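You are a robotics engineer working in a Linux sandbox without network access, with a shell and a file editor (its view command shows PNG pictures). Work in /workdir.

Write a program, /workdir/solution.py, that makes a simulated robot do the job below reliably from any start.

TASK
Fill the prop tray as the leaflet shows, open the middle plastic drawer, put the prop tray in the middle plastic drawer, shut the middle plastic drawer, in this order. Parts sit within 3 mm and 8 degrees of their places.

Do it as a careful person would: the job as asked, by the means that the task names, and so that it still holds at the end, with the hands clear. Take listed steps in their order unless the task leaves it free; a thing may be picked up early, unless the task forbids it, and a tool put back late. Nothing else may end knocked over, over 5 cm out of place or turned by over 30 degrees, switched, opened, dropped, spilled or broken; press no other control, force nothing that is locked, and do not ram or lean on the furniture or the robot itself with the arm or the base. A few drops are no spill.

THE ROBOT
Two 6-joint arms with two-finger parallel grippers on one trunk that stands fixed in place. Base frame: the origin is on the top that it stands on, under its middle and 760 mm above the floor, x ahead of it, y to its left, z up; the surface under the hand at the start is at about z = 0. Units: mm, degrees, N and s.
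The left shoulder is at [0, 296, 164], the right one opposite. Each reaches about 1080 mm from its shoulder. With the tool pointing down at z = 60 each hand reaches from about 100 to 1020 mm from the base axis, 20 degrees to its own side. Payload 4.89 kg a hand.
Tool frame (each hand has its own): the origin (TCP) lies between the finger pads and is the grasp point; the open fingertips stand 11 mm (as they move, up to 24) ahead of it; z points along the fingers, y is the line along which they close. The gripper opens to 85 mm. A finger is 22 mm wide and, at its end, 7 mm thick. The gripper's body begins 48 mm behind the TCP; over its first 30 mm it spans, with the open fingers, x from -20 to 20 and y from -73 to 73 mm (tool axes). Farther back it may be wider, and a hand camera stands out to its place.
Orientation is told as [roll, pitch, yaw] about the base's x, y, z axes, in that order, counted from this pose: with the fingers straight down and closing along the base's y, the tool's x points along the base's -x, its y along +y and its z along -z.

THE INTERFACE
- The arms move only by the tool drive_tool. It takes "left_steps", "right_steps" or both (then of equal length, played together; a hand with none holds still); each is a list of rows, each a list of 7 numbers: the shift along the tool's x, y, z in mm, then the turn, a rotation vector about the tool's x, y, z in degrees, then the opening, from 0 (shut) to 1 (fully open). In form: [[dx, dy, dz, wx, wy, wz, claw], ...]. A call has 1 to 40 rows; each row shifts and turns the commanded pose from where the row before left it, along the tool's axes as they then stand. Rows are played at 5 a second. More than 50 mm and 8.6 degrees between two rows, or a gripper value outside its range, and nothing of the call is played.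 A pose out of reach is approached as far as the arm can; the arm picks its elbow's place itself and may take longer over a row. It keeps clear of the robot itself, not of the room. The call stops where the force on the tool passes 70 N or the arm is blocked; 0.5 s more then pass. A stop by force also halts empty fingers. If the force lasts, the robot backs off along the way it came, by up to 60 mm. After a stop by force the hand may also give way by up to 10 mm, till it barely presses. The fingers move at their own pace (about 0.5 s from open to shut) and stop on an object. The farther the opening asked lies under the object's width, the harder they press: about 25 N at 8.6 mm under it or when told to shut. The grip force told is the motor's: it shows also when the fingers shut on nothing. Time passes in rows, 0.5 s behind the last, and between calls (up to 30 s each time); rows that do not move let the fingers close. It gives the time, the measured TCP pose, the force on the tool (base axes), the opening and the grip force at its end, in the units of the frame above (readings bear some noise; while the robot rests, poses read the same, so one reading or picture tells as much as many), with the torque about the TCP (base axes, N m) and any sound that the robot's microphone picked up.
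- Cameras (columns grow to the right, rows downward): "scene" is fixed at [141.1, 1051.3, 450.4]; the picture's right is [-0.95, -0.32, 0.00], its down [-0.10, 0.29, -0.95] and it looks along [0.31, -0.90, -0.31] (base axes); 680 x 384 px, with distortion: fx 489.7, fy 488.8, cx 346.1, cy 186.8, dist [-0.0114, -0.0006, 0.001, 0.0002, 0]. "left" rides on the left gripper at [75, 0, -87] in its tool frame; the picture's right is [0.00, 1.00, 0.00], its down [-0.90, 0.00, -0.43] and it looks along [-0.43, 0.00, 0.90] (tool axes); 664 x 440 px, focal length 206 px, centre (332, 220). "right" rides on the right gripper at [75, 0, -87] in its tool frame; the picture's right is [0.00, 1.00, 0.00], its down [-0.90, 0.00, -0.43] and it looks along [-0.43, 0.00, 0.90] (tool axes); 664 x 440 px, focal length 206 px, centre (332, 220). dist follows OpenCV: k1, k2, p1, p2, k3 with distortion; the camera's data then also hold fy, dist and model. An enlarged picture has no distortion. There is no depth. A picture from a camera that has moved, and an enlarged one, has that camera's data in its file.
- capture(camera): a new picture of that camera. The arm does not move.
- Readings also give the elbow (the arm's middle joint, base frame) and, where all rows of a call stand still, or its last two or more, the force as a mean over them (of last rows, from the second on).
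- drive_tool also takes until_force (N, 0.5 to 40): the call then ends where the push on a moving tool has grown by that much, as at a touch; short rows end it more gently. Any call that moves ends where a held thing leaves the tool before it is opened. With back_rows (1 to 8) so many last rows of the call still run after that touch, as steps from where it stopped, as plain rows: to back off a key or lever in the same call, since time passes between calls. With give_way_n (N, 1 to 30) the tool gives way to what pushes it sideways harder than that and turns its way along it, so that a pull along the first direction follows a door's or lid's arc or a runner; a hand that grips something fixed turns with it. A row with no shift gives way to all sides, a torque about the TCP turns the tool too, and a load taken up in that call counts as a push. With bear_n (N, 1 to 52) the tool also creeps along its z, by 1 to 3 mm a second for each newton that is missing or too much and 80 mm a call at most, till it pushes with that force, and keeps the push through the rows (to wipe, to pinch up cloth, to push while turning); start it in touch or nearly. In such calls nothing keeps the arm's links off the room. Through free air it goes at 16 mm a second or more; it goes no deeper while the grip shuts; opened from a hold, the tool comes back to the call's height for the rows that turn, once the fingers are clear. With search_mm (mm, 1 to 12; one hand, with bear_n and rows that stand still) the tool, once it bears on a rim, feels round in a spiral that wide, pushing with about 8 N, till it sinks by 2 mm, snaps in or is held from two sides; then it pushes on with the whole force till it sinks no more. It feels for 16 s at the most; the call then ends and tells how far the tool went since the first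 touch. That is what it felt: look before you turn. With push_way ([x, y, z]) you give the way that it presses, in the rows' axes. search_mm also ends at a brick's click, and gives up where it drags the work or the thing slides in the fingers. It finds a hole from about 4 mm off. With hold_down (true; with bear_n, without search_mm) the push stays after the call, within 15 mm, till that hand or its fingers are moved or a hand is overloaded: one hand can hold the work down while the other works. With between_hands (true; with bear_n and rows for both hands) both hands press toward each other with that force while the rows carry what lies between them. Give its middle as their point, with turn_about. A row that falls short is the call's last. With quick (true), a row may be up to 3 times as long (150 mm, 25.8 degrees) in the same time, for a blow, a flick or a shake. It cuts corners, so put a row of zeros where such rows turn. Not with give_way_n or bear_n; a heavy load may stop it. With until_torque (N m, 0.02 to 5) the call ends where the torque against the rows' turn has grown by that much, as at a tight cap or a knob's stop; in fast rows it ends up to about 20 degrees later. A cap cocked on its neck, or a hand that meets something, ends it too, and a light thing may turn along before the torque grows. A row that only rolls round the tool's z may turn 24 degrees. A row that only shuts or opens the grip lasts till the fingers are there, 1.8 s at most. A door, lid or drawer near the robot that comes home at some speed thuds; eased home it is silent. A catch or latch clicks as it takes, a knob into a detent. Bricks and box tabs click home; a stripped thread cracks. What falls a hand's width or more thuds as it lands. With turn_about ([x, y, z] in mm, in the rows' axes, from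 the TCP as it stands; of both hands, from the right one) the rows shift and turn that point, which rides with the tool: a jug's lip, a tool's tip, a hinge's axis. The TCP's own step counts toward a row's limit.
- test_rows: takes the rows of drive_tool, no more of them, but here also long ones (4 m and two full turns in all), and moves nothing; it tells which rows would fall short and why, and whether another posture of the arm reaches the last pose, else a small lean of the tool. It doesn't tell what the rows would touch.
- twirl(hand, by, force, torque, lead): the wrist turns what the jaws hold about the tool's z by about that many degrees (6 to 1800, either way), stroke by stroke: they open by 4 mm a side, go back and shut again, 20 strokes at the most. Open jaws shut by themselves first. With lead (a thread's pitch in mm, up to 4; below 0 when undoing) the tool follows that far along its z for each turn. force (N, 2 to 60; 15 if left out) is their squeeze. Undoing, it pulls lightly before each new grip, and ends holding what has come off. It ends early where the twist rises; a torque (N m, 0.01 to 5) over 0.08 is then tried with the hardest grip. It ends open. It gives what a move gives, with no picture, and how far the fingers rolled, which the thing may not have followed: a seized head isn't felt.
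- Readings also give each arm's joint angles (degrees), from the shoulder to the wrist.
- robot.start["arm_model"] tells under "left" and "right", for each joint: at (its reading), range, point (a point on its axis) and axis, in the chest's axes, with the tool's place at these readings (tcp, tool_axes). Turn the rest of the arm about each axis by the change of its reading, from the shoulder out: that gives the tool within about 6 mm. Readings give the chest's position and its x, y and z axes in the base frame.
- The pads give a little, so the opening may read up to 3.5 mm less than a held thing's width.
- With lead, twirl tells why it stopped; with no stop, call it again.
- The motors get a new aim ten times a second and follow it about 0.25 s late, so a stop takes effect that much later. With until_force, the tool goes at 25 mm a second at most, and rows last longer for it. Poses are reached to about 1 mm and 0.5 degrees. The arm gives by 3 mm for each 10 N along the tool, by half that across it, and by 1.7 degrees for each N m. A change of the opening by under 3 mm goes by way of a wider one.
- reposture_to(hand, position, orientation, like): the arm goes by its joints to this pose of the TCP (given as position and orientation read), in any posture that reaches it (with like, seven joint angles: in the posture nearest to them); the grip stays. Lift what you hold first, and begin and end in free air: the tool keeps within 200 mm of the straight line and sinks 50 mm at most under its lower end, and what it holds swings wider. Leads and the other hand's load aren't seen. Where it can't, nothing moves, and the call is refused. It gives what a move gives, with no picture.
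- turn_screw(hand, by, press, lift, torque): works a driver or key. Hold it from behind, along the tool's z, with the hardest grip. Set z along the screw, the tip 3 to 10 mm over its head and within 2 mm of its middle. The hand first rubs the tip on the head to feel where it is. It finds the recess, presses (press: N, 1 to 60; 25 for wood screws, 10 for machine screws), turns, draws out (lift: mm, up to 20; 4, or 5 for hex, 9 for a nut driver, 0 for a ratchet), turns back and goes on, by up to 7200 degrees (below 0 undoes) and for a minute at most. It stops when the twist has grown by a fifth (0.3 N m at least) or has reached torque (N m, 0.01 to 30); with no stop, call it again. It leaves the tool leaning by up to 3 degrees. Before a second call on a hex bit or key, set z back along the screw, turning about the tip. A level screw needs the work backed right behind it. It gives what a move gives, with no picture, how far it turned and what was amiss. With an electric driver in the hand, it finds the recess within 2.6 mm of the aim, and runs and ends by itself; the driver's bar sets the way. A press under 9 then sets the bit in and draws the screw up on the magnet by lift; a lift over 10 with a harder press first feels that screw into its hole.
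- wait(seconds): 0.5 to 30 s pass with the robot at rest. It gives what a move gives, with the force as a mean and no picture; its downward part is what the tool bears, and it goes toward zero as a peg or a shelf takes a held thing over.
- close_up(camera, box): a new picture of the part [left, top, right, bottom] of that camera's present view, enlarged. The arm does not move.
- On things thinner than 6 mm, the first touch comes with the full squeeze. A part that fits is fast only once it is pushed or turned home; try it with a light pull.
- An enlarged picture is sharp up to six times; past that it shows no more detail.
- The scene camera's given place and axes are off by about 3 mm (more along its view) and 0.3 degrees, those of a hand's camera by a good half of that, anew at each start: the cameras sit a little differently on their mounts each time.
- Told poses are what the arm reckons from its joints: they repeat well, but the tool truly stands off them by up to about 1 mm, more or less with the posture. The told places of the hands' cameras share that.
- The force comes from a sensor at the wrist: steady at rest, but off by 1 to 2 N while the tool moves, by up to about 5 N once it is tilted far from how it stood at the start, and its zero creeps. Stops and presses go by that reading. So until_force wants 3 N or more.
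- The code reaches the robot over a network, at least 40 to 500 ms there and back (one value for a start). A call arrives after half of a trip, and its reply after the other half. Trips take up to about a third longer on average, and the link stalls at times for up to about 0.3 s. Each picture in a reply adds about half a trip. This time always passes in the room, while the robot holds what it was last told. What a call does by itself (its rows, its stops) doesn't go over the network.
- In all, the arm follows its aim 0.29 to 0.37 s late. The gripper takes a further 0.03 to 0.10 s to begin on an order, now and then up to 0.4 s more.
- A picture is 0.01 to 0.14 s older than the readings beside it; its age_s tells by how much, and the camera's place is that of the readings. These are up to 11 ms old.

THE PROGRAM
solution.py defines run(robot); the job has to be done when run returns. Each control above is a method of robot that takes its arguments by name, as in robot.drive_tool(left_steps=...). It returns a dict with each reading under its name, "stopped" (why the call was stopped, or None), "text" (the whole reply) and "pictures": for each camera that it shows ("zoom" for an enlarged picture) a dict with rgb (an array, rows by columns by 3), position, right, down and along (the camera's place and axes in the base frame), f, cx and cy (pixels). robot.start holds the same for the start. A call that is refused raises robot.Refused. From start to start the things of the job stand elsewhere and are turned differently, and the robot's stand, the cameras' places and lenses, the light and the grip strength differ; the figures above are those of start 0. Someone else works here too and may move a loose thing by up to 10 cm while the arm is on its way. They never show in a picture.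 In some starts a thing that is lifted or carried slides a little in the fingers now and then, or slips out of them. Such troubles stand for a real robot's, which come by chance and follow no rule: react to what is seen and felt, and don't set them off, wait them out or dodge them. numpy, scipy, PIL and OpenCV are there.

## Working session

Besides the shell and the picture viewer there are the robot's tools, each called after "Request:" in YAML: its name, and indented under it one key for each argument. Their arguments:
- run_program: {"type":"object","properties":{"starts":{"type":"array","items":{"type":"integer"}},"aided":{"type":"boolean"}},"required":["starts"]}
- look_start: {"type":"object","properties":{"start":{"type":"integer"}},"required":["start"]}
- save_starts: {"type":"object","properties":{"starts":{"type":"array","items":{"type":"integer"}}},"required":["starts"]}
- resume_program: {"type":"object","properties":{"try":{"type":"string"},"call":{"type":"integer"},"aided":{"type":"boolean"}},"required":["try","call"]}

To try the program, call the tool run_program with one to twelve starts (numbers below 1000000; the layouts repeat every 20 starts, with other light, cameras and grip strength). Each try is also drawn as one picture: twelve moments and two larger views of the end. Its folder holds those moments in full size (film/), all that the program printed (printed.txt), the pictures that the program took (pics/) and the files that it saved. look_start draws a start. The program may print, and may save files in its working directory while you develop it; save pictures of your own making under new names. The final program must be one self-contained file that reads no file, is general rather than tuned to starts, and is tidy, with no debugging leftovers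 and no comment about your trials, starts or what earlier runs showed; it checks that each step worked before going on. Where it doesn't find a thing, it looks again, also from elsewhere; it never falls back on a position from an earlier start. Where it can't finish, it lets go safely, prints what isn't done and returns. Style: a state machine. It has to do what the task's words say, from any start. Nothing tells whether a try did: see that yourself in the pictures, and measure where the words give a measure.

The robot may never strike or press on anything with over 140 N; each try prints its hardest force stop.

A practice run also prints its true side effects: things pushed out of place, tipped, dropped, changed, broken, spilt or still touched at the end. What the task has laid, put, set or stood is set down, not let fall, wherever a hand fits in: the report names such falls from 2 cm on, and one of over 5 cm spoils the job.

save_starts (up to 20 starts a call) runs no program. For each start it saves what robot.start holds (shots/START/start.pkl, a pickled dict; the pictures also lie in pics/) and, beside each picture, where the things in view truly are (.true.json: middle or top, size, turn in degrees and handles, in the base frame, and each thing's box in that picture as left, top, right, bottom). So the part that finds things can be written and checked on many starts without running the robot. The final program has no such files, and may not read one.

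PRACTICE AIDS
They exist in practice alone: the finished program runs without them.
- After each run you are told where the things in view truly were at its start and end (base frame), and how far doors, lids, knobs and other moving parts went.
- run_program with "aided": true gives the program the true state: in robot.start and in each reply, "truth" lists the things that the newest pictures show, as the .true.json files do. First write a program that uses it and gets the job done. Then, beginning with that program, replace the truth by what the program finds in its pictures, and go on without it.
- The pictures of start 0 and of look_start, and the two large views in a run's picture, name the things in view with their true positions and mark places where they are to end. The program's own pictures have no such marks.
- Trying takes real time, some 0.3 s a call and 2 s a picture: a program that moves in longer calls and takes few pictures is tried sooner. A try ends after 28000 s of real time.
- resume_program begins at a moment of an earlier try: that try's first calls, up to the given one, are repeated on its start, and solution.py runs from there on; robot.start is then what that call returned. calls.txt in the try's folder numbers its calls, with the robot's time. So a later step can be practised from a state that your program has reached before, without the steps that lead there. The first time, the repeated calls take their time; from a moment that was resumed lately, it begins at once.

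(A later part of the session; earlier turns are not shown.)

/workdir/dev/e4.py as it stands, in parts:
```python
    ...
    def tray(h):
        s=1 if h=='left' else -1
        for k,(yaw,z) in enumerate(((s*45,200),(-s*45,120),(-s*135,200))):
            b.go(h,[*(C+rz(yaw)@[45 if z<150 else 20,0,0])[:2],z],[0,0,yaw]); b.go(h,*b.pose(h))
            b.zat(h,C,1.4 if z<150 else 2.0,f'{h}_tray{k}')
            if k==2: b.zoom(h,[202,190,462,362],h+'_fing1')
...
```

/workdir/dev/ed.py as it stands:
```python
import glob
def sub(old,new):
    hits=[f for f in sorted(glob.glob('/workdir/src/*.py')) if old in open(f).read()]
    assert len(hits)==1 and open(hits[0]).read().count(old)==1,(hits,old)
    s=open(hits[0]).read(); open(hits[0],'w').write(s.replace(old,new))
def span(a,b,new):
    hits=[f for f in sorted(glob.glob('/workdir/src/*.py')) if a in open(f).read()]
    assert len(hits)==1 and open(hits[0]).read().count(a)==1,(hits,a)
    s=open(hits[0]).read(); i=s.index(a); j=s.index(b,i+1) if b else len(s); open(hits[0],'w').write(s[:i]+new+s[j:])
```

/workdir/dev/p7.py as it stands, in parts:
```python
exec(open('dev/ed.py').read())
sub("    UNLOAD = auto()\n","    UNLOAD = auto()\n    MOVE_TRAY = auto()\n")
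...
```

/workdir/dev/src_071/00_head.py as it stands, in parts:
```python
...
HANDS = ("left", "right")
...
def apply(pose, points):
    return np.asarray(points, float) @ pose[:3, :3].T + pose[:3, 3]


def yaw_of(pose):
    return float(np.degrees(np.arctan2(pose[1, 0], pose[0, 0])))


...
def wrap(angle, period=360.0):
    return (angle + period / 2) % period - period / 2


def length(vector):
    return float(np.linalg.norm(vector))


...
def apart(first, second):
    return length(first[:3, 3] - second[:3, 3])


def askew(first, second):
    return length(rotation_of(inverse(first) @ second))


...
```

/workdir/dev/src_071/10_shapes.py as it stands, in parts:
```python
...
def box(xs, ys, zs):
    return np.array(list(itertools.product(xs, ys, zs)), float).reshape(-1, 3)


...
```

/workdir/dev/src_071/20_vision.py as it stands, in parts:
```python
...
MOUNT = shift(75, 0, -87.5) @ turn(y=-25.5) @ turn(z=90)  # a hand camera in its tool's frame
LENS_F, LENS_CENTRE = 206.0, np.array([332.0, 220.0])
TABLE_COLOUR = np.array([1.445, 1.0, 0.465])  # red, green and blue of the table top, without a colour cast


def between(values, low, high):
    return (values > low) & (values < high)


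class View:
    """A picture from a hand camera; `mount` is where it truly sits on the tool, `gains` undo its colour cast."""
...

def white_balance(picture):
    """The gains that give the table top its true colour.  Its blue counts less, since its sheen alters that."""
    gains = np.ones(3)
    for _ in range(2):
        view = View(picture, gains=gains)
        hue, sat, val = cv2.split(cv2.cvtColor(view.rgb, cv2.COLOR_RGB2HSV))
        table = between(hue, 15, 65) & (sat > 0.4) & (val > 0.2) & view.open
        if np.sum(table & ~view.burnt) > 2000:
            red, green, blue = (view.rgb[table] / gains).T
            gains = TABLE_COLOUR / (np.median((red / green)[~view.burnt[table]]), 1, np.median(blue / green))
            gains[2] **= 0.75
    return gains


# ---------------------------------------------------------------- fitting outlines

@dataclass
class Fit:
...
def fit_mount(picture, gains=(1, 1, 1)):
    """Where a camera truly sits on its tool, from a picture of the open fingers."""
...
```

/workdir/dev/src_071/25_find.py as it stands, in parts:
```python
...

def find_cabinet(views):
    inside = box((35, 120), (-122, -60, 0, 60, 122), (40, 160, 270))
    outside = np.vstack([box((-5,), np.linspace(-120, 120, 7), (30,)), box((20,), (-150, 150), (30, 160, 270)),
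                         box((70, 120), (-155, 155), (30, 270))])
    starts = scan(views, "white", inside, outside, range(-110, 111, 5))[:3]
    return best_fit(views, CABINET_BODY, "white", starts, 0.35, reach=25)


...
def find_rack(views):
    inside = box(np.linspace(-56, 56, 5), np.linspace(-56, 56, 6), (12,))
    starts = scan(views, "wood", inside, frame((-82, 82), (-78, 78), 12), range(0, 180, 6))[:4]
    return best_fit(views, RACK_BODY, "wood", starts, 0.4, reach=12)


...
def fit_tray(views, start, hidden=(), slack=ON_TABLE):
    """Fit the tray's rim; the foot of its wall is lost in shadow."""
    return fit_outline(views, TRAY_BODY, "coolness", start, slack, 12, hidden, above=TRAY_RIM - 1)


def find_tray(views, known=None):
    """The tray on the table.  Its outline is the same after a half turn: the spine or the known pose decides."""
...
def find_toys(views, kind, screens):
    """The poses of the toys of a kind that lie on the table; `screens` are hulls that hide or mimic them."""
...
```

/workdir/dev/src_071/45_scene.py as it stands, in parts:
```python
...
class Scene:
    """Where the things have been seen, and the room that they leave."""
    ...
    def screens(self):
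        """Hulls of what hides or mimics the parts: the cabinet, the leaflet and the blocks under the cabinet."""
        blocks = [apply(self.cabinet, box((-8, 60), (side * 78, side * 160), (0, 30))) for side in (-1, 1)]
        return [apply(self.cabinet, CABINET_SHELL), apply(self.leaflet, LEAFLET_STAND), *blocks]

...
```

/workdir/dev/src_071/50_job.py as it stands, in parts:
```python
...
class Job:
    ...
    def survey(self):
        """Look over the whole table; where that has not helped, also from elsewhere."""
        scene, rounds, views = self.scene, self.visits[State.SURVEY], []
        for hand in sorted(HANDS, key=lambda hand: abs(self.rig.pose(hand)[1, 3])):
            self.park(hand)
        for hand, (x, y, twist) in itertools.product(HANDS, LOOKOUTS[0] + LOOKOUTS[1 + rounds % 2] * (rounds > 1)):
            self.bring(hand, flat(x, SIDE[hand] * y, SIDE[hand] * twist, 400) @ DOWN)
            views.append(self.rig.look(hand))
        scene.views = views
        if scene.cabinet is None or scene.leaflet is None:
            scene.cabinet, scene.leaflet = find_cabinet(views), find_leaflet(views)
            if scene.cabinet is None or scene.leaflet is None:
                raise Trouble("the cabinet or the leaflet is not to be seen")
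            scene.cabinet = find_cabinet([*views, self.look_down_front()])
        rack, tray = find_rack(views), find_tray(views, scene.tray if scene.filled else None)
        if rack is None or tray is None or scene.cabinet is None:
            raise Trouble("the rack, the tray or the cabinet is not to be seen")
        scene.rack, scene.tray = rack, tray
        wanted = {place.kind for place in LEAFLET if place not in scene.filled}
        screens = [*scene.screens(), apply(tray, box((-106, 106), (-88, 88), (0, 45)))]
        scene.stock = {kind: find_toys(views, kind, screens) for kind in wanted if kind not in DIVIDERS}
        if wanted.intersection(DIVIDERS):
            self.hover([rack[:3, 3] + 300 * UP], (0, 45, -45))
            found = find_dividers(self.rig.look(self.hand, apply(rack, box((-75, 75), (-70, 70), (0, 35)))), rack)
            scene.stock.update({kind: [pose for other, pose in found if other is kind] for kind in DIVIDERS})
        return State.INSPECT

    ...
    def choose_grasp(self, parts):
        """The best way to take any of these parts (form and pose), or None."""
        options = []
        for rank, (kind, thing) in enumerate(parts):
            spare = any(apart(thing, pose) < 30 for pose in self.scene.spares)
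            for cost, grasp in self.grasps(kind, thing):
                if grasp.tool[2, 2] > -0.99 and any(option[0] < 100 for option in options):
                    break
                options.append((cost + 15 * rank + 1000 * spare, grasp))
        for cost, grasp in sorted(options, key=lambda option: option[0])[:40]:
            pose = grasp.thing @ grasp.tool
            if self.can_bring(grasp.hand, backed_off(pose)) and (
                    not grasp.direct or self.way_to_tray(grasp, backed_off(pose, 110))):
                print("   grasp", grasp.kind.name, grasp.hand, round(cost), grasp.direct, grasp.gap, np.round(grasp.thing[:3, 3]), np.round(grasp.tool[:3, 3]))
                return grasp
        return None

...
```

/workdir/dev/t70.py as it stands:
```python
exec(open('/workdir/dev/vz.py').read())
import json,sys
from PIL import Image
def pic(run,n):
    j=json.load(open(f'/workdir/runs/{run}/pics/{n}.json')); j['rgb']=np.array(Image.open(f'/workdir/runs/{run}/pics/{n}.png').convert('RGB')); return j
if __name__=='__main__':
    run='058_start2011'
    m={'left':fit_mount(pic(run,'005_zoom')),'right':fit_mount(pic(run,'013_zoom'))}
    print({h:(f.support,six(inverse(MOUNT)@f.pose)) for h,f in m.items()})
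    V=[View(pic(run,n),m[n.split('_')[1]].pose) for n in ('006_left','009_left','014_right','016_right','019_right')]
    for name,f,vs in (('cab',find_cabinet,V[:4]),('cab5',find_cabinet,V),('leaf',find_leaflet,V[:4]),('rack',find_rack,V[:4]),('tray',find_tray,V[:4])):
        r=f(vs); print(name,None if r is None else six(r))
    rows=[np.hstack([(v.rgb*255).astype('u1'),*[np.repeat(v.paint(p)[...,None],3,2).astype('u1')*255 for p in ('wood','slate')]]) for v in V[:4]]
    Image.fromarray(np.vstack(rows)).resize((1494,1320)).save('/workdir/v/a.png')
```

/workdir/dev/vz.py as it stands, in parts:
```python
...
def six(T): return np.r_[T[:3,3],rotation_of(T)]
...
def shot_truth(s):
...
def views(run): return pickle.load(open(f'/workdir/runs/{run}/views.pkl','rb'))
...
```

```bash
cd /workdir; ls runs/071_start5009/pics | head -30; cat dev/t75.py; cat dev/t72.py
```

```text
000_left.json
000_left.png
000_right.json
000_right.png
000_scene.json
000_scene.png
005_zoom.json
005_zoom.png
007_left.json
007_left.png
009_left.json
009_left.png
013_zoom.json
013_zoom.png
014_right.json
014_right.png
017_right.json
017_right.png
019_right.json
019_right.png
026_left.json
026_left.png
028_left.json
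028_left.png
031_left.json
031_left.png
033_left.json
033_left.png
037_right.json
037_right.png
# survey regression on the recorded pictures of every start: python3 dev/t75.py old|new [starts]
exec(open('/workdir/dev/t70.py').read().split("if __name__")[0])
import glob,os,re
old=sys.argv[1]=='old'
if old: exec(open('/workdir/dev/src_057/20_vision.py').read())
R={}
for d in sorted(glob.glob('runs/*_start*')):
    if int(d[5:8])<17: continue
    ns=sorted(os.path.basename(f)[:-4] for f in glob.glob(d+'/pics/*.png') if '000_' not in os.path.basename(f))[:6]
    if [n.split('_')[1] for n in ns]==['zoom','left','left','zoom','right','right'] and os.path.exists(d+'/pics/000_left.png'): R[int(d.split('start')[1])]=(d[5:],ns)
tot=0
for s,(run,ns) in sorted(R.items()):
    if sys.argv[2:] and str(s) not in sys.argv[2:]: continue
    V=[]
    for h,part in (('left',ns[:3]),('right',ns[3:])):
        g=() if old else (white_balance(pic(run,'000_'+h)),)
        m=fit_mount(pic(run,part[0]),*g).pose; V+=[View(pic(run,n),m,85,*g) for n in part[1:]]
    sc=Scene(); sc.cabinet,sc.leaflet,sc.rack,sc.tray=(f(V) for f in (find_cabinet,find_leaflet,find_rack,find_tray)); tot+=1
    if any(x is None for x in (sc.cabinet,sc.leaflet,sc.rack,sc.tray)): print(s,'FAIL'); continue
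    T=shot_truth(s); o=[]; scr=[*sc.screens(), apply(sc.tray, box((-106, 106), (-88, 88), (0, 45)))]
    t=[t for t in T if t['name']=='prop tray'][0]
    if length(sc.tray[:2,3]-t['centre'][:2])>5 or abs(wrap(yaw_of(sc.tray)-t['yaw']))>3: o.append('TRAY')
    for n,k in KINDS.items():
        F=find_toys(V,k,scr); C=[np.array(t['centre'][:2]) for t in T if n in t['name']]
        o+=[f'+{n}{i}{np.round(p[:2,3]).astype(int)}' for i,p in enumerate(F) if all(length(p[:2,3]-c)>20 for c in C)]
        o+=[f'-{n}{c.astype(int)}' for c in C if all(length(p[:2,3]-c)>20 for p in F)]
    if o: print(s,s%20,*o,flush=True)
print(tot)
exec(open('/workdir/dev/t70.py').read().split("if __name__")[0])
import builtins,io,contextlib,time
rng=np.random.default_rng(0)
def spoil(p,g=(1,1,1),blur=0,noise=0,gamma=1):
    a=np.asarray(p['rgb'],np.float32)
    if blur: a=cv2.GaussianBlur(a,(0,0),blur)
    a=255*(a/255)**gamma*np.float32(g)+rng.normal(0,noise+1e-9,a.shape)
    return dict(p,rgb=np.clip(np.round(a),0,255).astype('u1'))
def level(p):
    v=View(p); h,s,val=cv2.split(cv2.cvtColor(v.rgb,cv2.COLOR_RGB2HSV)); return np.median(val[between(h,20,52)&(s>0.4)&(val>0.25)&v.open])
def percept(run,wb=True,to=None,**kw):
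    V=views(run); S={h:pic(run,'000_'+h) for h in HANDS}
    K={h:dict(kw,g=np.array(kw.get('g',(1,1,1)))*(to/level(S[h]) if to else 1)) for h in HANDS}
    G={h:white_balance(spoil(S[h],**K[h])) if wb else np.ones(3) for h in HANDS}
    mk=lambda p:View(spoil(p,**K[p['hand']]),p['mount'],min(max(p['gap'],0),85),G[p['hand']])
    who=lambda w:[p for p in V.values() if p['who'].endswith(w)]
    R={}
    for h in HANDS:
        p=[p for p in who('_calibrate') if p['hand']==h][0]; f=fit_mount(spoil(p,**K[h]),G[h]); R['mount'+h[0]]=(f.pose,f.support,0.5)
    vs=[mk(p) for p in who('survey')[:4]]; sc=Scene(); last=who('inspect/locate_tray'); q=last[0]; sc.cabinet,sc.leaflet=q['cabinet'],q['leaflet']
    for n,f in (('cab',find_cabinet),('leaf',find_leaflet),('rack',find_rack),('tray',find_tray)): R[n]=(f(vs),1,0)
    scr=[*sc.screens(), apply(q['tray'], box((-106, 106), (-88, 88), (0, 45)))]
    for n,k in KINDS.items():
        for i,pose in enumerate(sorted(find_toys(vs,k,scr),key=lambda p:p[1,3])): R[f'{n}{i}']=(pose,1,0)
    p=who('survey')[4]; R['ndiv']=(shift(100*len(find_dividers(mk(p),p['rack']))),1,0)
    for tag,p in (('T',[p for p in last if p['tray'][2,3]<50][-1]),('D',last[-1])):
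        v=mk(p); tall=[apply(p['tray']@pl.pose,1.1*pl.kind.points) for pl in LEAFLET if pl.kind.size[2]>35]
        f=fit_tray([v],p['tray'],[*tall,apply(p['cabinet'],TOP_HANDLE)]); R[tag+'tray']=(f.pose,f.support,0.55)
        for i,pl in enumerate(LEAFLET):
            t=f.pose@pl.pose
            g=fit_divider([v],pl.kind,t,slack=(0.5,3,0,0,0,2)) if pl.kind in DIVIDERS else fit_part([v],pl.kind,t,reach=12,hidden=[apply(f.pose,TAB_BODY),apply(p['cabinet'],TOP_HANDLE)])
            R[tag+pl.kind.name.split()[-1][:4]+str(i)]=(inverse(t)@g.pose,g.support,0.45)
    p=who('open_drawer/locate_cabinet/look_down_front')[0]; f=fit_outline([mk(p)],CABINET_BODY,'white',p['cabinet'],reach=25); R['Tcab']=(f.pose,f.support,0.45)
    p=who('locate_drawer')[0]; f=fit_outline([mk(p)],(DRAWER_RIM,HANDLE),'pale',p['cabinet']@shift(-204),reach=20,hidden=[apply(p['cabinet'],box((-25,330),(-135,135),(0,287)))]); R['drawer']=(f.pose,f.support,0.5)
    p=who('handle_out')[-1]; v=mk(p); outs=np.arange(-10,40,.25); lines=apply(p['cabinet'],box(HANDLE[:,0].min()-outs,(-4,0,4),(176,))).reshape(-1,3,3)
    R['Thandle']=(shift(outs[(np.median(v.sample(v.paint('pale'),v.project(lines)),axis=1)>.5).argmin()]),1,0)
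    return R
def diff(A,B):
    o=[]
    for k in {**A,**B}:
        if k not in B or B[k][0] is None: o.append(k+' MISSING')
        elif k not in A or A[k][0] is None: o.append(k+' EXTRA')
        else:
            d=apart(A[k][0],B[k][0])
            if B[k][1]<B[k][2]+0.05: o.append(f'{k} SUP{B[k][1]:.2f}')
            elif d>(1.7 if k=="Dpod7" else 0.6 if k[0] in 'TDm' else 4): o.append(f'{k} {d:.1f}')
    return ', '.join(o)
E=np.exp
CASES={'nowb':dict(wb=False),'cool':dict(g=E([-.25,0,.15])),'warm':dict(g=E([.2,0,-.25]),to=.68),'green':dict(g=E([-.2,0,-.2])),'magenta':dict(g=E([.2,0,.2]),to=.68),
 'dark':dict(to=.42),'bright':dict(to=.97),'burnt':dict(to=1.1),'blur':dict(blur=1.0),'noise':dict(noise=5),'darknoise':dict(to=.5,noise=4)}
if __name__=='__main__':
    for run in sys.argv[2:]:
        A=percept(run)
        for n in (CASES if sys.argv[1]=='all' else sys.argv[1].split(',')): print(run,n,':',diff(A,percept(run,**CASES[n])),flush=True)
```

```bash
cd /workdir && cat > dev/t87.py <<'EOF'
exec(open('/workdir/dev/t70.py').read().split("if __name__")[0])
import glob,os
from PIL import Image
def survey_views(run):
    ns=sorted(os.path.basename(f)[:-4] for f in glob.glob(f'/workdir/runs/{run}/pics/*.png') if '000_' not in os.path.basename(f))
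    V=[]; M={}
    for h,part in (('left',ns[:3]),('right',ns[3:6])):
        g=white_balance(pic(run,'000_'+h)); m=fit_mount(pic(run,part[0]),g); M[h]=(m.pose,g,m.support)
        V+=[View(pic(run,n),m.pose,85,g) for n in part[1:]]
    return V,M,ns
if __name__=='__main__':
    run=sys.argv[1]; V,M,ns=survey_views(run); print([(M[h][1],M[h][2],(M[h][0]-MOUNT)[:3,3]) for h in HANDS])
    for f in (find_cabinet,find_leaflet,find_rack,find_tray):
        p=f(V); print(f.__name__,None if p is None else six(p))
    ims=[(np.clip(v.rgb,0,1)*255).astype('u1') for v in V]
    Image.fromarray(np.vstack([np.hstack(ims[:2]),np.hstack(ims[2:])])).save('v/a.png')
EOF
python3 dev/t87.py 071_start5002; python3 dev/t87.py 071_start5009
```

```text
[(array([1.02, 1.  , 0.98]), 0.7021276595744681, array([-0.38,  0.15,  1.29])), (array([1.02, 1.  , 0.95]), 0.8431372549019608, array([-0.19, -0.6 , -0.21]))]
find_cabinet [ 547.74 -318.16    0.      0.      0.    -41.5 ]
find_leaflet [501.04 411.41   0.     0.     0.     3.57]
find_rack [411.25  63.47   0.     0.     0.   104.8 ]
find_tray [187.35  17.13   0.     0.     0.   -79.57]
[(array([0.99, 1.  , 1.23]), 1.0, array([ 0.65, -0.02,  0.5 ])), (array([1.  , 1.  , 1.03]), 0.8571428571428571, array([0.15, 0.51, 0.64]))]
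find_cabinet [ 691.2  -408.67    0.      0.      0.    -49.36]
find_leaflet [631.85 346.2    0.     0.     0.    -7.74]
find_rack None
find_tray [287.67 -20.19   0.     0.     0.   -20.14]
```

View /workdir/v/a.png

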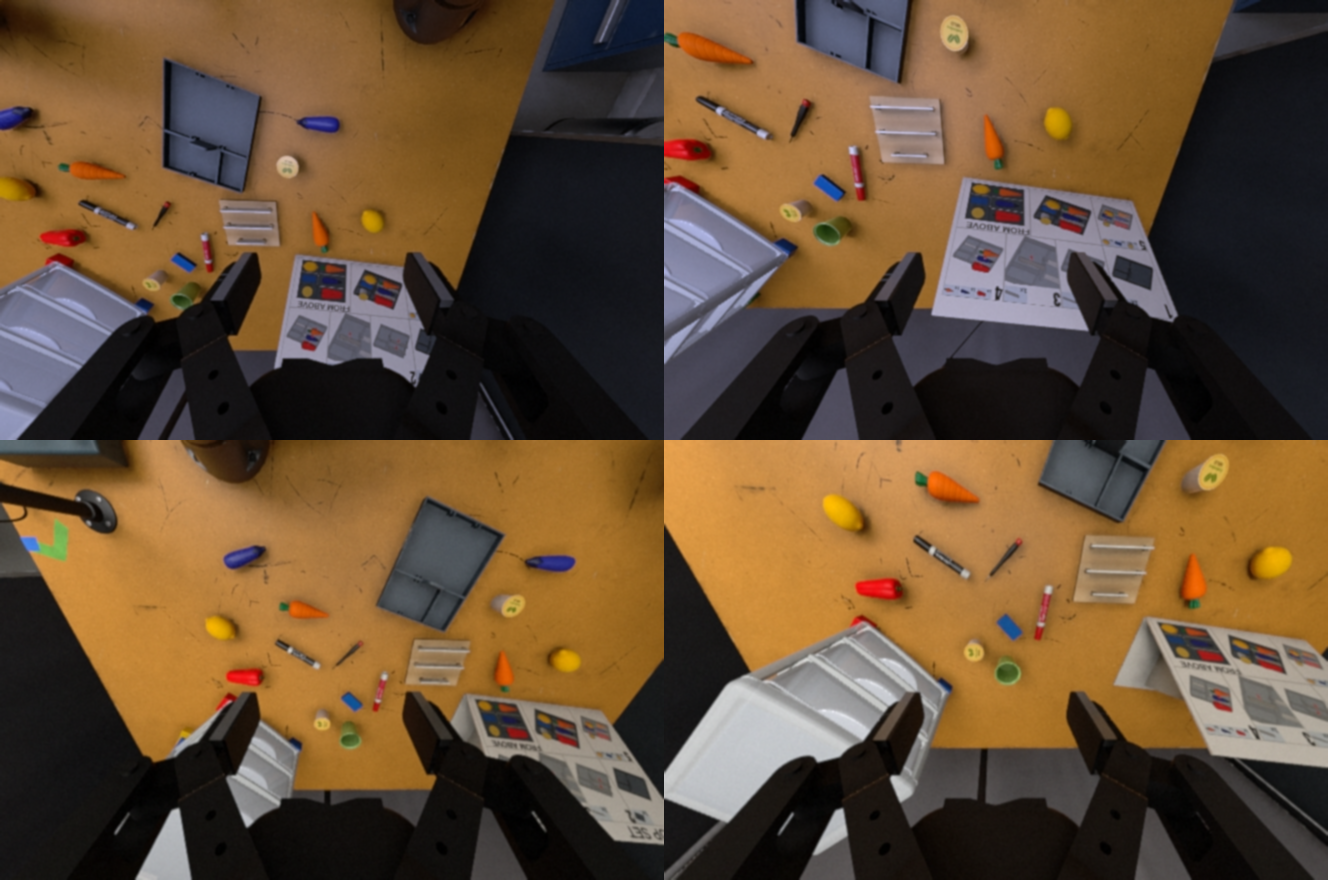

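```bash
cd /workdir && cat dev/t70.py | head -20; cat dev/t71.py; cat > dev/t88.py <<'EOF'
exec(open('/workdir/dev/t70.py').read().split("if __name__")[0])
import glob,os
R={}
for d in sorted(glob.glob('runs/*_start*')):
    if int(d[5:8])<17: continue
    ns=sorted(os.path.basename(f)[:-4] for f in glob.glob(d+'/pics/*.png') if '000_' not in os.path.basename(f))[:6]
    if [n.split('_')[1] for n in ns]==['zoom','left','left','zoom','right','right'] and os.path.exists(d+'/pics/000_left.png'): R[int(d.split('start')[1])]=(d[5:],ns)
def stats(p):
    v=View(p); h,s,val=cv2.split(cv2.cvtColor(v.rgb,cv2.COLOR_RGB2HSV))
    t=between(h,15,65)&(s>.4)&(val>.2)&v.open&~v.burnt
    tv=np.median(v.rgb[t][:,1]); w=(s<.33)&(v.rgb[...,1]>.8*tv)&v.open&(val<.97)
    L=np.log(v.rgb+1e-3); c=np.dstack([L[...,0]-L[...,1],L[...,2]-L[...,1]])
    return [*np.median(c[t],0),tv,*(np.median(c[w],0) if w.sum()>50 else (np.nan,np.nan)),w.sum(),np.median(v.rgb[w][:,1]) if w.sum() else 0]
if __name__=='__main__':
    D={}
    for s,(run,ns) in sorted(R.items()):
        for h,part in (('left',ns[1:3]),('right',ns[4:])):
            D[s,h]=[stats(pic(run,n)) for n in ['000_'+h]+part]
    pickle.dump(D,open('/tmp/wb.pkl','wb'))
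    A=np.array(list(D.values())); print(A.shape)
    for i in range(3): print(i,'mean',np.nanmean(A[:,i],0),'std',np.nanstd(A[:,i],0),'nwhite pct',np.percentile(A[:,i,5],[0,5,20,50]), 'table-white',np.nanmean(A[:,i,:2]-A[:,i,3:5],0),np.nanstd(A[:,i,:2]-A[:,i,3:5],0))
    for k in ((5009,'left'),(5009,'right'),(2011,'left'),(9,'left'),(89,'left')):
        if k in D: print(k,np.array(D[k]))
EOF
python3 dev/t88.py
```

```text
exec(open('/workdir/dev/vz.py').read())
import json,sys
from PIL import Image
def pic(run,n):
    j=json.load(open(f'/workdir/runs/{run}/pics/{n}.json')); j['rgb']=np.array(Image.open(f'/workdir/runs/{run}/pics/{n}.png').convert('RGB')); return j
if __name__=='__main__':
    run='058_start2011'
    m={'left':fit_mount(pic(run,'005_zoom')),'right':fit_mount(pic(run,'013_zoom'))}
    print({h:(f.support,six(inverse(MOUNT)@f.pose)) for h,f in m.items()})
    V=[View(pic(run,n),m[n.split('_')[1]].pose) for n in ('006_left','009_left','014_right','016_right','019_right')]
    for name,f,vs in (('cab',find_cabinet,V[:4]),('cab5',find_cabinet,V),('leaf',find_leaflet,V[:4]),('rack',find_rack,V[:4]),('tray',find_tray,V[:4])):
        r=f(vs); print(name,None if r is None else six(r))
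    rows=[np.hstack([(v.rgb*255).astype('u1'),*[np.repeat(v.paint(p)[...,None],3,2).astype('u1')*255 for p in ('wood','slate')]]) for v in V[:4]]
    Image.fromarray(np.vstack(rows)).resize((1494,1320)).save('/workdir/v/a.png')
exec(open('/workdir/dev/t70.py').read().split("if __name__")[0])
import glob,os,re
def load(f):
    j=json.load(open(f[:-4]+'.json')); j['rgb']=np.array(Image.open(f).convert('RGB')); return j
def stats(f):
    v=View(load(f)); h,s,val=cv2.split(cv2.cvtColor(v.rgb,cv2.COLOR_RGB2HSV))
    t=between(h,20,52)&(s>0.4)&(val>0.25)&v.open
    c=np.median(v.rgb[t],axis=0); w=(s<0.35)&(val>0.75*c[0])&v.open
    w=ndimage.binary_erosion(w,iterations=2)
    cw=np.median(v.rgb[w],axis=0) if w.sum()>300 else np.full(3,np.nan)
    L=np.log(v.rgb[t]+1e-3)
    raw=np.asarray(load(f)['rgb'],float)[...,1]; n=np.median(np.abs(raw-cv2.GaussianBlur(raw,(0,0),1.5))[t])
    return [np.median(h[t]),np.median(s[t]),c[0],np.median(L[:,0]-L[:,1]),np.median(L[:,2]-L[:,1]),np.log(cw[0]/cw[1]),np.log(cw[2]/cw[1]),n,t.mean()]
if __name__=='__main__':
    D={}
    for d in sorted(glob.glob('runs/*_start*'))+glob.glob('shots/*'):
        s=int(re.findall(r'\d+',d)[-1])
        for hand in HANDS:
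            fs=sorted(glob.glob(f'{d}/pics/0[01]?_{hand}.png'))[:3]
            if len(fs)>len(D.get((s,hand),[])): D[s,hand]=fs
    S={k:np.array([stats(f) for f in fs]) for k,fs in D.items()}
    pickle.dump((D,S),open('/tmp/casts.pkl','wb'))
    A=np.array([v[0] for v in S.values()]); K=list(S)
    print(len(A)); print('hue sat val  tR/G tB/G wR/G wB/G noise share')
    for q in (0,1,5,50,95,99,100): print(q,np.nanpercentile(A,q,axis=0))
    print('sd',np.nanstd(A,axis=0)); print('within',np.nanmean([np.nanstd(v,axis=0) for v in S.values() if len(v)==3],axis=0).round(3).tolist())
    for c in (0,1,2,7):
        o=np.argsort(A[:,c]); print(c,[(K[i],round(A[i,c],2)) for i in [*o[:5],*o[-6:]]])
(222, 3, 7)
0 mean [    0.37    -0.77     0.5      0.01    -0.02 30956.95     0.61] std [    0.04     0.07     0.06     0.04     0.03 13255.08     0.09] nwhite pct [11828.  14413.6 18154.2 29294.5] table-white [ 0.36 -0.75] [0.01 0.06]
1 mean [    0.37    -0.78     0.5      0.03    -0.04 17883.2      0.59] std [   0.04    0.06    0.06    0.04    0.04 4688.66    0.07] nwhite pct [ 7789.   11210.05 14035.2  17816.  ] table-white [ 0.34 -0.74] [0.02 0.05]
2 mean [    0.37    -0.76     0.5      0.02    -0.04 39099.44     0.65] std [   0.04    0.06    0.06    0.04    0.04 6518.48    0.08] nwhite pct [21155.   28198.95 33268.8  38861.  ] table-white [ 0.35 -0.73] [0.02 0.05]
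(5009, 'left') [[    0.38    -1.03     0.39     0.02    -0.04 38996.       0.49]
 [    0.37    -0.93     0.38     0.      -0.02 19255.       0.45]
 [    0.37    -0.85     0.43     0.03    -0.06 34009.       0.52]]
(5009, 'right') [[    0.36    -0.8      0.56     0.01    -0.04 14169.       0.6 ]
 [    0.37    -0.9      0.44     0.05    -0.1   8305.       0.52]
 [    0.37    -0.88     0.48     0.02    -0.06 36255.       0.63]]
(2011, 'left') [[    0.19    -0.7      0.51    -0.15     0.04 38688.       0.66]
 [    0.19    -0.66     0.55    -0.16     0.05 22524.       0.65]
 [    0.19    -0.65     0.51    -0.14     0.02 42145.       0.64]]
(89, 'left') [[    0.39    -0.86     0.44     0.04    -0.03 37630.       0.57]
 [    0.39    -0.79     0.44     0.02    -0.01 18725.       0.53]
 [    0.38    -0.74     0.51     0.05    -0.06 32163.       0.64]]
```

```bash
cd /workdir && python3 - <<'EOF'
exec(open('dev/ed.py').read())
sub('''TABLE_COLOUR = np.array([1.445, 1.0, 0.465])  # red, green and blue of the table top, without a colour cast
''','''WHITE = np.array([1.01, 1.0, 0.98])  # red, green and blue of the leaflet and the cabinet, without a colour cast
''')
span('def white_balance(picture):','''

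# ---------------------------------------------------------------- fitting outlines''','''def white_balance(picture):
    """The gains that make the white things in a picture white."""
    gains = np.ones(3)
    for _ in range(3):
        view = View(picture, gains=gains)
        _, sat, val = cv2.split(cv2.cvtColor(view.rgb, cv2.COLOR_RGB2HSV))
        green, raw = view.rgb[..., 1], view.rgb / gains
        light = green > 0.8 * np.median(green[(val > 0.2) & view.open])
        whites = raw[light & (sat < 0.35) & (raw.max(axis=2) < 0.97) & view.open]
        if len(whites) > 1000:
            gains = WHITE / np.median(whites / whites[:, 1:2], axis=0)
    return gains
''')
EOF
cat > dev/t89.py <<'EOF'
exec(open('/workdir/dev/t70.py').read().split("if __name__")[0])
import glob,re
def load(f):
    j=json.load(open(f[:-4]+'.json')); j['rgb']=np.array(Image.open(f).convert('RGB')); return j
D={}
for d in sorted(glob.glob('runs/*_start*'))+glob.glob('shots/*'):
    for h in HANDS:
        for f in glob.glob(f'{d}/pics/000_{h}.png'): D[int(re.findall(r'\d+',d)[-1]),h]=f
def one(f):
    p=load(f); g=white_balance(p); v=View(p,gains=g); h,s,val=cv2.split(cv2.cvtColor(v.rgb,cv2.COLOR_RGB2HSV))
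    t=between(h,15,65)&(s>.4)&(val>.2)&v.open&~v.burnt; L=np.log(v.rgb[t]+1e-3)
    return [*np.log(g)[[0,2]],np.median(L[:,0]-L[:,1]),np.median(L[:,2]-L[:,1]),np.median(h[t]),np.median(s[t]),np.median(val[t])]
from multiprocessing import Pool
A=np.array(Pool(4).map(one,list(D.values()))); K=list(D); np.set_printoptions(precision=3)
print(len(A),'gR gB tR tB hue sat val')
for q in (0,1,5,50,95,99,100): print(q,np.percentile(A,q,axis=0))
for c in (2,3,6):
    o=np.argsort(A[:,c]); print(c,[(K[i],float(round(A[i,c],2))) for i in [*o[:6],*o[-6:]]])
EOF
python3 dev/t89.py; python3 dev/t87.py 071_start5009; grep -n "" runs/071_start5002/calls.txt | sed -n 15,50p | cut -c1-160; ls runs/071_start5002/pics | grep png | sed -n 8,22p
```

```text
616 gR gB tR tB hue sat val
0 [-0.116 -0.121  0.269 -1.003 31.133  0.609  0.506]
1 [-0.086 -0.093  0.337 -0.928 31.4    0.64   0.541]
5 [-0.06  -0.061  0.344 -0.872 31.669  0.651  0.584]
50 [-0.001  0.002  0.368 -0.759 32.723  0.677  0.713]
95 [ 0.059  0.065  0.386 -0.695 34.051  0.713  0.853]
99 [ 0.093  0.094  0.392 -0.673 34.744  0.729  0.906]
100 [ 0.174  0.116  0.396 -0.657 35.424  0.748  0.966]
2 [((4017, 'left'), 0.27), ((4136, 'left'), 0.33), ((15, 'left'), 0.33), ((4131, 'left'), 0.33), ((67, 'left'), 0.34), ((4067, 'right'), 0.34), ((62, 'right'), 0.39), ((68, 'right'), 0.39), ((4152, 'left'), 0.39), ((81, 'right'), 0.4), ((4122, 'right'), 0.4), ((4092, 'left'), 0.4)]
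3 [((5009, 'left'), -1.0), ((29, 'left'), -0.97), ((4063, 'left'), -0.96), ((4057, 'left'), -0.94), ((4032, 'left'), -0.94), ((4090, 'left'), -0.93), ((42, 'right'), -0.67), ((49, 'right'), -0.67), ((4157, 'right'), -0.67), ((2012, 'right'), -0.67), ((2003, 'right'), -0.66), ((4067, 'right'), -0.66)]
6 [((38, 'left'), 0.51), ((4044, 'left'), 0.51), ((68, 'right'), 0.52), ((5005, 'left'), 0.53), ((20, 'left'), 0.54), ((4090, 'left'), 0.54), ((4017, 'left'), 0.91), ((86, 'right'), 0.92), ((9, 'right'), 0.93), ((4103, 'right'), 0.93), ((4019, 'right'), 0.93), ((4130, 'right'), 0.97)]
[(array([0.99, 1.  , 1.03]), 1.0, array([ 0.67, -0.01,  0.47])), (array([1.  , 1.  , 1.03]), 0.8775510204081632, array([0.15, 0.51, 0.64]))]
find_cabinet [ 691.27 -408.53    0.      0.      0.    -49.43]
find_leaflet [631.77 346.26   0.     0.     0.    -7.77]
find_rack [504.45  30.2    0.     0.     0.    88.1 ]
find_tray [287.54 -20.51   0.     0.     0.   -20.15]
15:15 25.3 s capture
16:16 34.2 s drive_tool
17:17 34.4 s close_up
18:18 39.9 s drive_tool
19:19 40.0 s close_up
20:20 42.4 s drive_tool
21:21 44.3 s drive_tool
22:22 45.7 s drive_tool
23:23 47.0 s drive_tool
24:24 48.4 s drive_tool
25:25 51.2 s drive_tool
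26:26 55.5 s drive_tool
27:27 58.1 s drive_tool
28:28 58.5 s capture
29:29 61.2 s drive_tool
30:30 61.3 s capture
31:31 64.0 s drive_tool
32:32 64.2 s capture
33:33 67.9 s drive_tool
34:34 68.0 s capture
35:35 71.1 s drive_tool
36:36 72.7 s drive_tool
37:37 74.8 s drive_tool
38:38 75.0 s capture
39:39 77.7 s drive_tool
40:40 77.9 s capture
41:41 80.5 s drive_tool
42:42 80.7 s capture
43:43 84.4 s drive_tool
44:44 84.6 s capture
45:45 93.1 s drive_tool
46:46 93.3 s close_up
47:47 98.8 s drive_tool
48:48 98.9 s close_up
49:49 100.6 s drive_tool
50:50 103.4 s drive_tool
014_right.png
016_right.png
019_right.png
022_zoom.png
025_zoom.png
037_left.png
039_left.png
042_left.png
044_left.png
049_right.png
052_right.png
054_right.png
057_right.png
060_zoom.png
063_zoom.png
```

```bash
cd /workdir && cat > dev/t90.py <<'EOF'
exec(open('/workdir/dev/t87.py').read().split("if __name__==")[0])
run='071_start5002'; V,M,ns=survey_views(run); t=find_tray(V)
mk=lambda n,h:View(pic(run,n),M[h][0],85,M[h][1])
V2=[mk(n,n.split('_')[1]) for n in ('037_left','039_left','049_right','052_right')]; t2=find_tray(V2); print(six(t),six(t2))
for n,tt in (('025_zoom',t),('063_zoom',t2)):
  for h in HANDS:
    v=mk(n,h); f=fit_tray([v],tt); print(n,h,six(v.tool)[:3],six(f.pose),f.support,f.seen)
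ims=[pic(run,n)['rgb'] for n in ('025_zoom','063_zoom')]
Image.fromarray(np.hstack(ims)).save('v/a.png')
EOF
python3 dev/t90.py
```

```text
[187.36  17.12   0.     0.     0.   -79.57] [179.68  66.84   0.     0.     0.   -79.4 ]
025_zoom left [231.79  24.77 160.17] [188.01  18.91   0.     0.     0.   -79.58] 0.8935185185185185 1.0
025_zoom right [231.79  24.77 160.17] [187.59  18.13   0.     0.     0.   -79.56] 1.0 1.0
063_zoom left [411.37  63.74  99.9 ] [179.68  66.84   0.     0.     0.   -79.4 ] 0.0 0.0
063_zoom right [411.37  63.74  99.9 ] [179.68  66.84   0.     0.     0.   -79.4 ] 0.0 0.0
```

View /workdir/v/a.png

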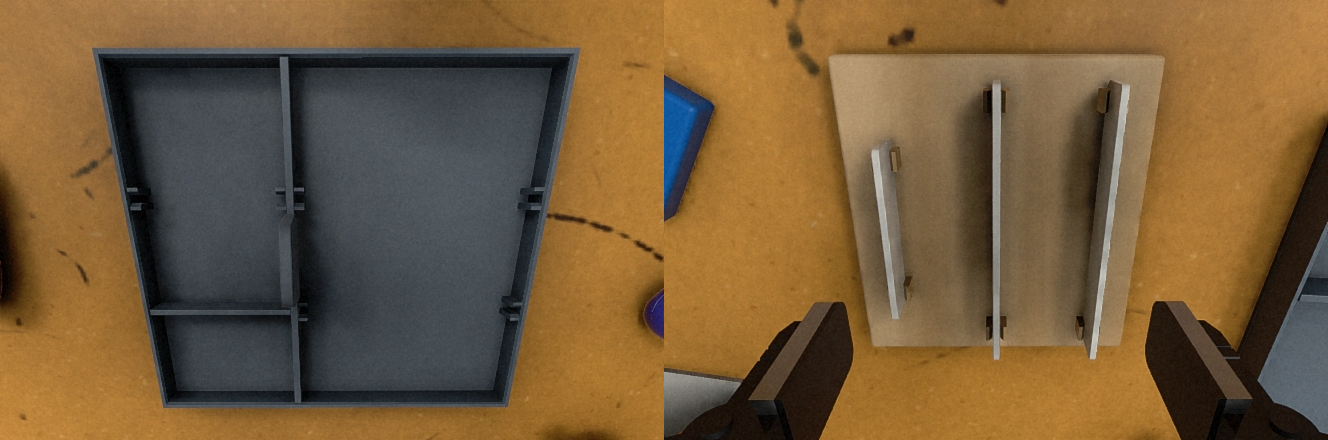

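```bash
cd /workdir && nproc && cat > dev/t91.py <<'EOF'
# survey regression (all views, and each camera alone) on the recorded pictures of every start
exec(open('/workdir/dev/t87.py').read().split("if __name__==")[0])
from multiprocessing import Pool
cv2.setNumThreads(1)
R={}
for d in sorted(glob.glob('runs/*_start*')):
    if int(d[5:8])<17: continue
    ns=sorted(os.path.basename(f)[:-4] for f in glob.glob(d+'/pics/*.png') if '000_' not in os.path.basename(f))[:6]
    if [n.split('_')[1] for n in ns]==['zoom','left','left','zoom','right','right'] and os.path.exists(d+'/pics/000_left.png'): R[int(d.split('start')[1])]=d[5:]
def one(s):
    V,M,ns=survey_views(R[s]); o=[]
    sc=Scene(); F=(find_cabinet,find_leaflet,find_rack,find_tray); P=sc.cabinet,sc.leaflet,sc.rack,sc.tray=[f(V) for f in F]
    if any(x is None for x in P): return f'{s} FAIL {[x is None for x in P]}'
    if 'sub' in sys.argv:
      for h,part in (('L',V[:2]),('R',V[2:])):
        for f,p in zip(F,P):
            q=f(part)
            if q is None:
                if f in (find_rack,find_tray) or (h=='R')==(f is find_cabinet): o.append(h+f.__name__[4:]+'=None')
            elif apart(p,q)>8 or abs(wrap(askew(p,q),180 if f is find_rack else 360))>3: o.append(f'{h}{f.__name__[4:]}:{apart(p,q):.0f}/{askew(p,q):.0f}')
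    T=shot_truth(s); scr=[*sc.screens(), apply(sc.tray, box((-106, 106), (-88, 88), (0, 45)))]
    t=[t for t in T if t['name']=='prop tray'][0]
    if length(sc.tray[:2,3]-t['centre'][:2])>5 or abs(wrap(yaw_of(sc.tray)-t['yaw']))>3: o.append('TRAY')
    for n,k in KINDS.items():
        F=find_toys(V,k,scr); C=[np.array(t['centre'][:2]) for t in T if n in t['name']]
        o+=[f'+{n}{i}{np.round(p[:2,3]).astype(int)}' for i,p in enumerate(F) if all(length(p[:2,3]-c)>20 for c in C)]
        o+=[f'-{n}{c.astype(int)}' for c in C if all(length(p[:2,3]-c)>20 for p in F)]
    return ' '.join([str(s),str(s%20),*o]) if o else None
S=[s for s in sorted(R) if not sys.argv[2:] or str(s) in sys.argv[2:]]
for r in Pool(4).imap(one,S):
    if r: print(r,flush=True)
print(len(S))
EOF
timeout 570 python3 dev/t91.py sub
```

```text
2
21 1 +pod2[ 643 -198]
22 2 +carrot2[ 665 -197] +pod1[ 252 -421]
23 3 L_cabinet:6/4 +pod2[ 485 -512]
25 5 L_cabinet:680/36 +bar1[117 810]
26 6 R_cabinet:37/7 +lemon2[ 705 -551]
27 7 R_cabinet:39/7
29 9 R_leaflet:9/1
32 12 +pod2[ 660 -203] -bar[ 649 -392]
33 13 +lemon2[ 626 -660]
35 15 L_cabinet:12/2
37 17 L_cabinet:747/34
40 0 R_leaflet:66/0
41 1 R_leaflet:10/0
42 2 +pod1[ 251 -419]
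43 3 L_cabinet:31/1 +pod2[ 480 -509]
46 6 R_cabinet:38/7 +bar1[117 813]
50 10 R_leaflet:11/1
52 12 +pod2[ 464 -566]
57 17 L_cabinet:746/33
61 1 -lemon[ 253 -513]
62 2 +carrot2[ 685 -171] +pod1[ 252 -417]
63 3 R_leaflet:11/0
65 5 L_cabinet:683/36
67 7 R_cabinet:38/7
68 8 R_leaflet:1236/36
69 9 +pod2[ 398 -497]
72 12 R_leaflet:10/0 +pod2[ 666 -206]
74 14 R_leaflet:8/1
75 15 L_cabinet:26/5
77 17 L_cabinet:749/34
78 18 R_leaflet:69/1
81 1 +pod2[ 642 -198]
82 2 +carrot2[ 684 -175] +pod1[ 252 -419]
84 4 L_cabinet:6/3
85 5 L_cabinet:682/35
86 6 R_cabinet:38/7
87 7 R_cabinet:39/7 +lemon2[ 714 -565]
89 9 L_cabinet:23/5
92 12 +pod2[ 659 -199] +pod3[ 468 -570] +bar0[ 635 -407] -bar[ 649 -392]
93 13 +lemon2[ 629 -668]
1003 3 +pod2[ 481 -508]
2001 1 +pod2[ 644 -193]
2002 2 +carrot2[ 663 -193] +pod1[ 253 -418]
2003 3 L_cabinet:7/4 R_leaflet:9/0 +pod2[ 480 -507]
2005 5 L_cabinet:682/36
2007 7 R_cabinet:9/2 R_leaflet:1264/25
2012 12 +pod2[ 645 -198] -bar[ 649 -392]
2013 13 +lemon2[ 627 -664]
2017 17 L_cabinet:746/33
4017 17 +carrot2[ 678 -420]
4019 19 R_leaflet:9/0 +pod2[339 130]
4057 17 L_cabinet:746/33
4086 6 L_cabinet:8/1 R_cabinet:32/6
4154 14 -lemon[ 446 -481] +pod2[ 442 -476]
5001 1 +carrot2[ 908 -574] +pod2[ 645 -198]
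5002 2 +pod1[ 252 -420]
5003 3 L_cabinet:15/0
5006 6 R_cabinet:13/3
5007 7 R_cabinet:40/7 R_leaflet:776/85
5008 8 R_leaflet:1222/36
111
```

```bash
cd /workdir && python3 - <<'EOF'
exec(open('dev/ed.py').read())
sub('''def find_cabinet(views):
''','''def by_any_camera(find, views, *known):
    """What is found in all the views, or else in those of one hand alone."""
    poses = (find(part, *known) for part in (views, views[:len(views) // 2], views[len(views) // 2:]))
    return next((pose for pose in poses if pose is not None), None)


def find_cabinet(views):
''')
sub('''        rack, tray = find_rack(views), find_tray(views, scene.tray if scene.filled else None)
''','''        rack = by_any_camera(find_rack, views)
        tray = by_any_camera(find_tray, views, scene.tray if scene.filled else None)
''')
sub('cost + 15 * rank + 1000 * spare','cost + 15 * rank ** 3 + 1000 * spare')
sub('"""The best way to take any of these parts (form and pose), or None."""','"""The best way to take any of these parts (form and pose, the most plainly seen first), or None."""')
EOF
(timeout 560 python3 dev/t72.py cool,warm,green,magenta,dark,bright,burnt 069_start90 070_start95 > /tmp/a.txt 2>&1 &  timeout 560 python3 dev/t72.py nowb,cool,warm,green,magenta,dark,bright,burnt 068_start4017 068_start4057 070_start89 > /tmp/b.txt 2>&1; wait); cat /tmp/a.txt /tmp/b.txt
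```

```text
069_start90 cool : pepper0 8.1
069_start90 warm : pepper0 4.0
069_start90 green : 
069_start90 magenta : 
069_start90 dark : pepper0 7.9
069_start90 bright : pepper0 7.2
069_start90 burnt : pod1 4.7, pepper0 4.7
070_start95 cool : 
070_start95 warm : cab MISSING, leaf MISSING, rack MISSING, lemon1 9.0, pod1 5.6
070_start95 green : 
070_start95 magenta : 
070_start95 dark : 
070_start95 bright : bar1 EXTRA
070_start95 burnt : Tpod7 1.5
068_start4017 nowb : carrot1 726.4, carrot2 MISSING, carrot3 MISSING, pod0 223.1, pod1 425.0, pod2 EXTRA
068_start4017 cool : mountl SUP0.54, cab MISSING, leaf MISSING, tray MISSING, carrot1 726.8, carrot2 MISSING, carrot3 MISSING, eggplant1 555.8, lemon1 11.1, Teggp3 SUP0.00, Tcarr5 SUP0.49, Tbar6 SUP0.00, Tlemo8 1.4, eggplant2 EXTRA
068_start4017 warm : cab MISSING, leaf MISSING, rack MISSING, carrot0 693.0, carrot1 MISSING, carrot2 MISSING, carrot3 MISSING, lemon0 910.6, lemon1 MISSING, pod0 MISSING, pod1 MISSING, Dlemo8 SUP0.00, Tcab SUP0.02
068_start4017 green : rack MISSING, carrot1 726.8, carrot2 MISSING, carrot3 MISSING
068_start4017 magenta : rack 35.4, carrot1 726.6, carrot2 MISSING, carrot3 MISSING
068_start4017 dark : rack 35.5, carrot1 726.8, carrot2 MISSING, carrot3 MISSING
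068_start4017 bright : rack 35.1, carrot1 727.5, carrot2 MISSING, carrot3 MISSING
068_start4017 burnt : rack 35.5, carrot1 727.6, carrot2 MISSING, carrot3 MISSING
068_start4057 nowb : 
068_start4057 cool : 
068_start4057 warm : cab MISSING, leaf MISSING, rack MISSING, tray MISSING, lemon0 MISSING, lemon1 MISSING, pod1 MISSING, Tlemo8 SUP0.00, Dlemo8 SUP0.00, Tcab SUP0.01
068_start4057 green : 
068_start4057 magenta : 
068_start4057 dark : 
068_start4057 bright : 
068_start4057 burnt : rack MISSING
070_start89 nowb : 
070_start89 cool : lemon0 5.5
070_start89 warm : 
070_start89 green : 
070_start89 magenta : 
070_start89 dark : 
070_start89 bright : 
070_start89 burnt : lemon0 4.9, pod1 467.5, pod2 EXTRA
```

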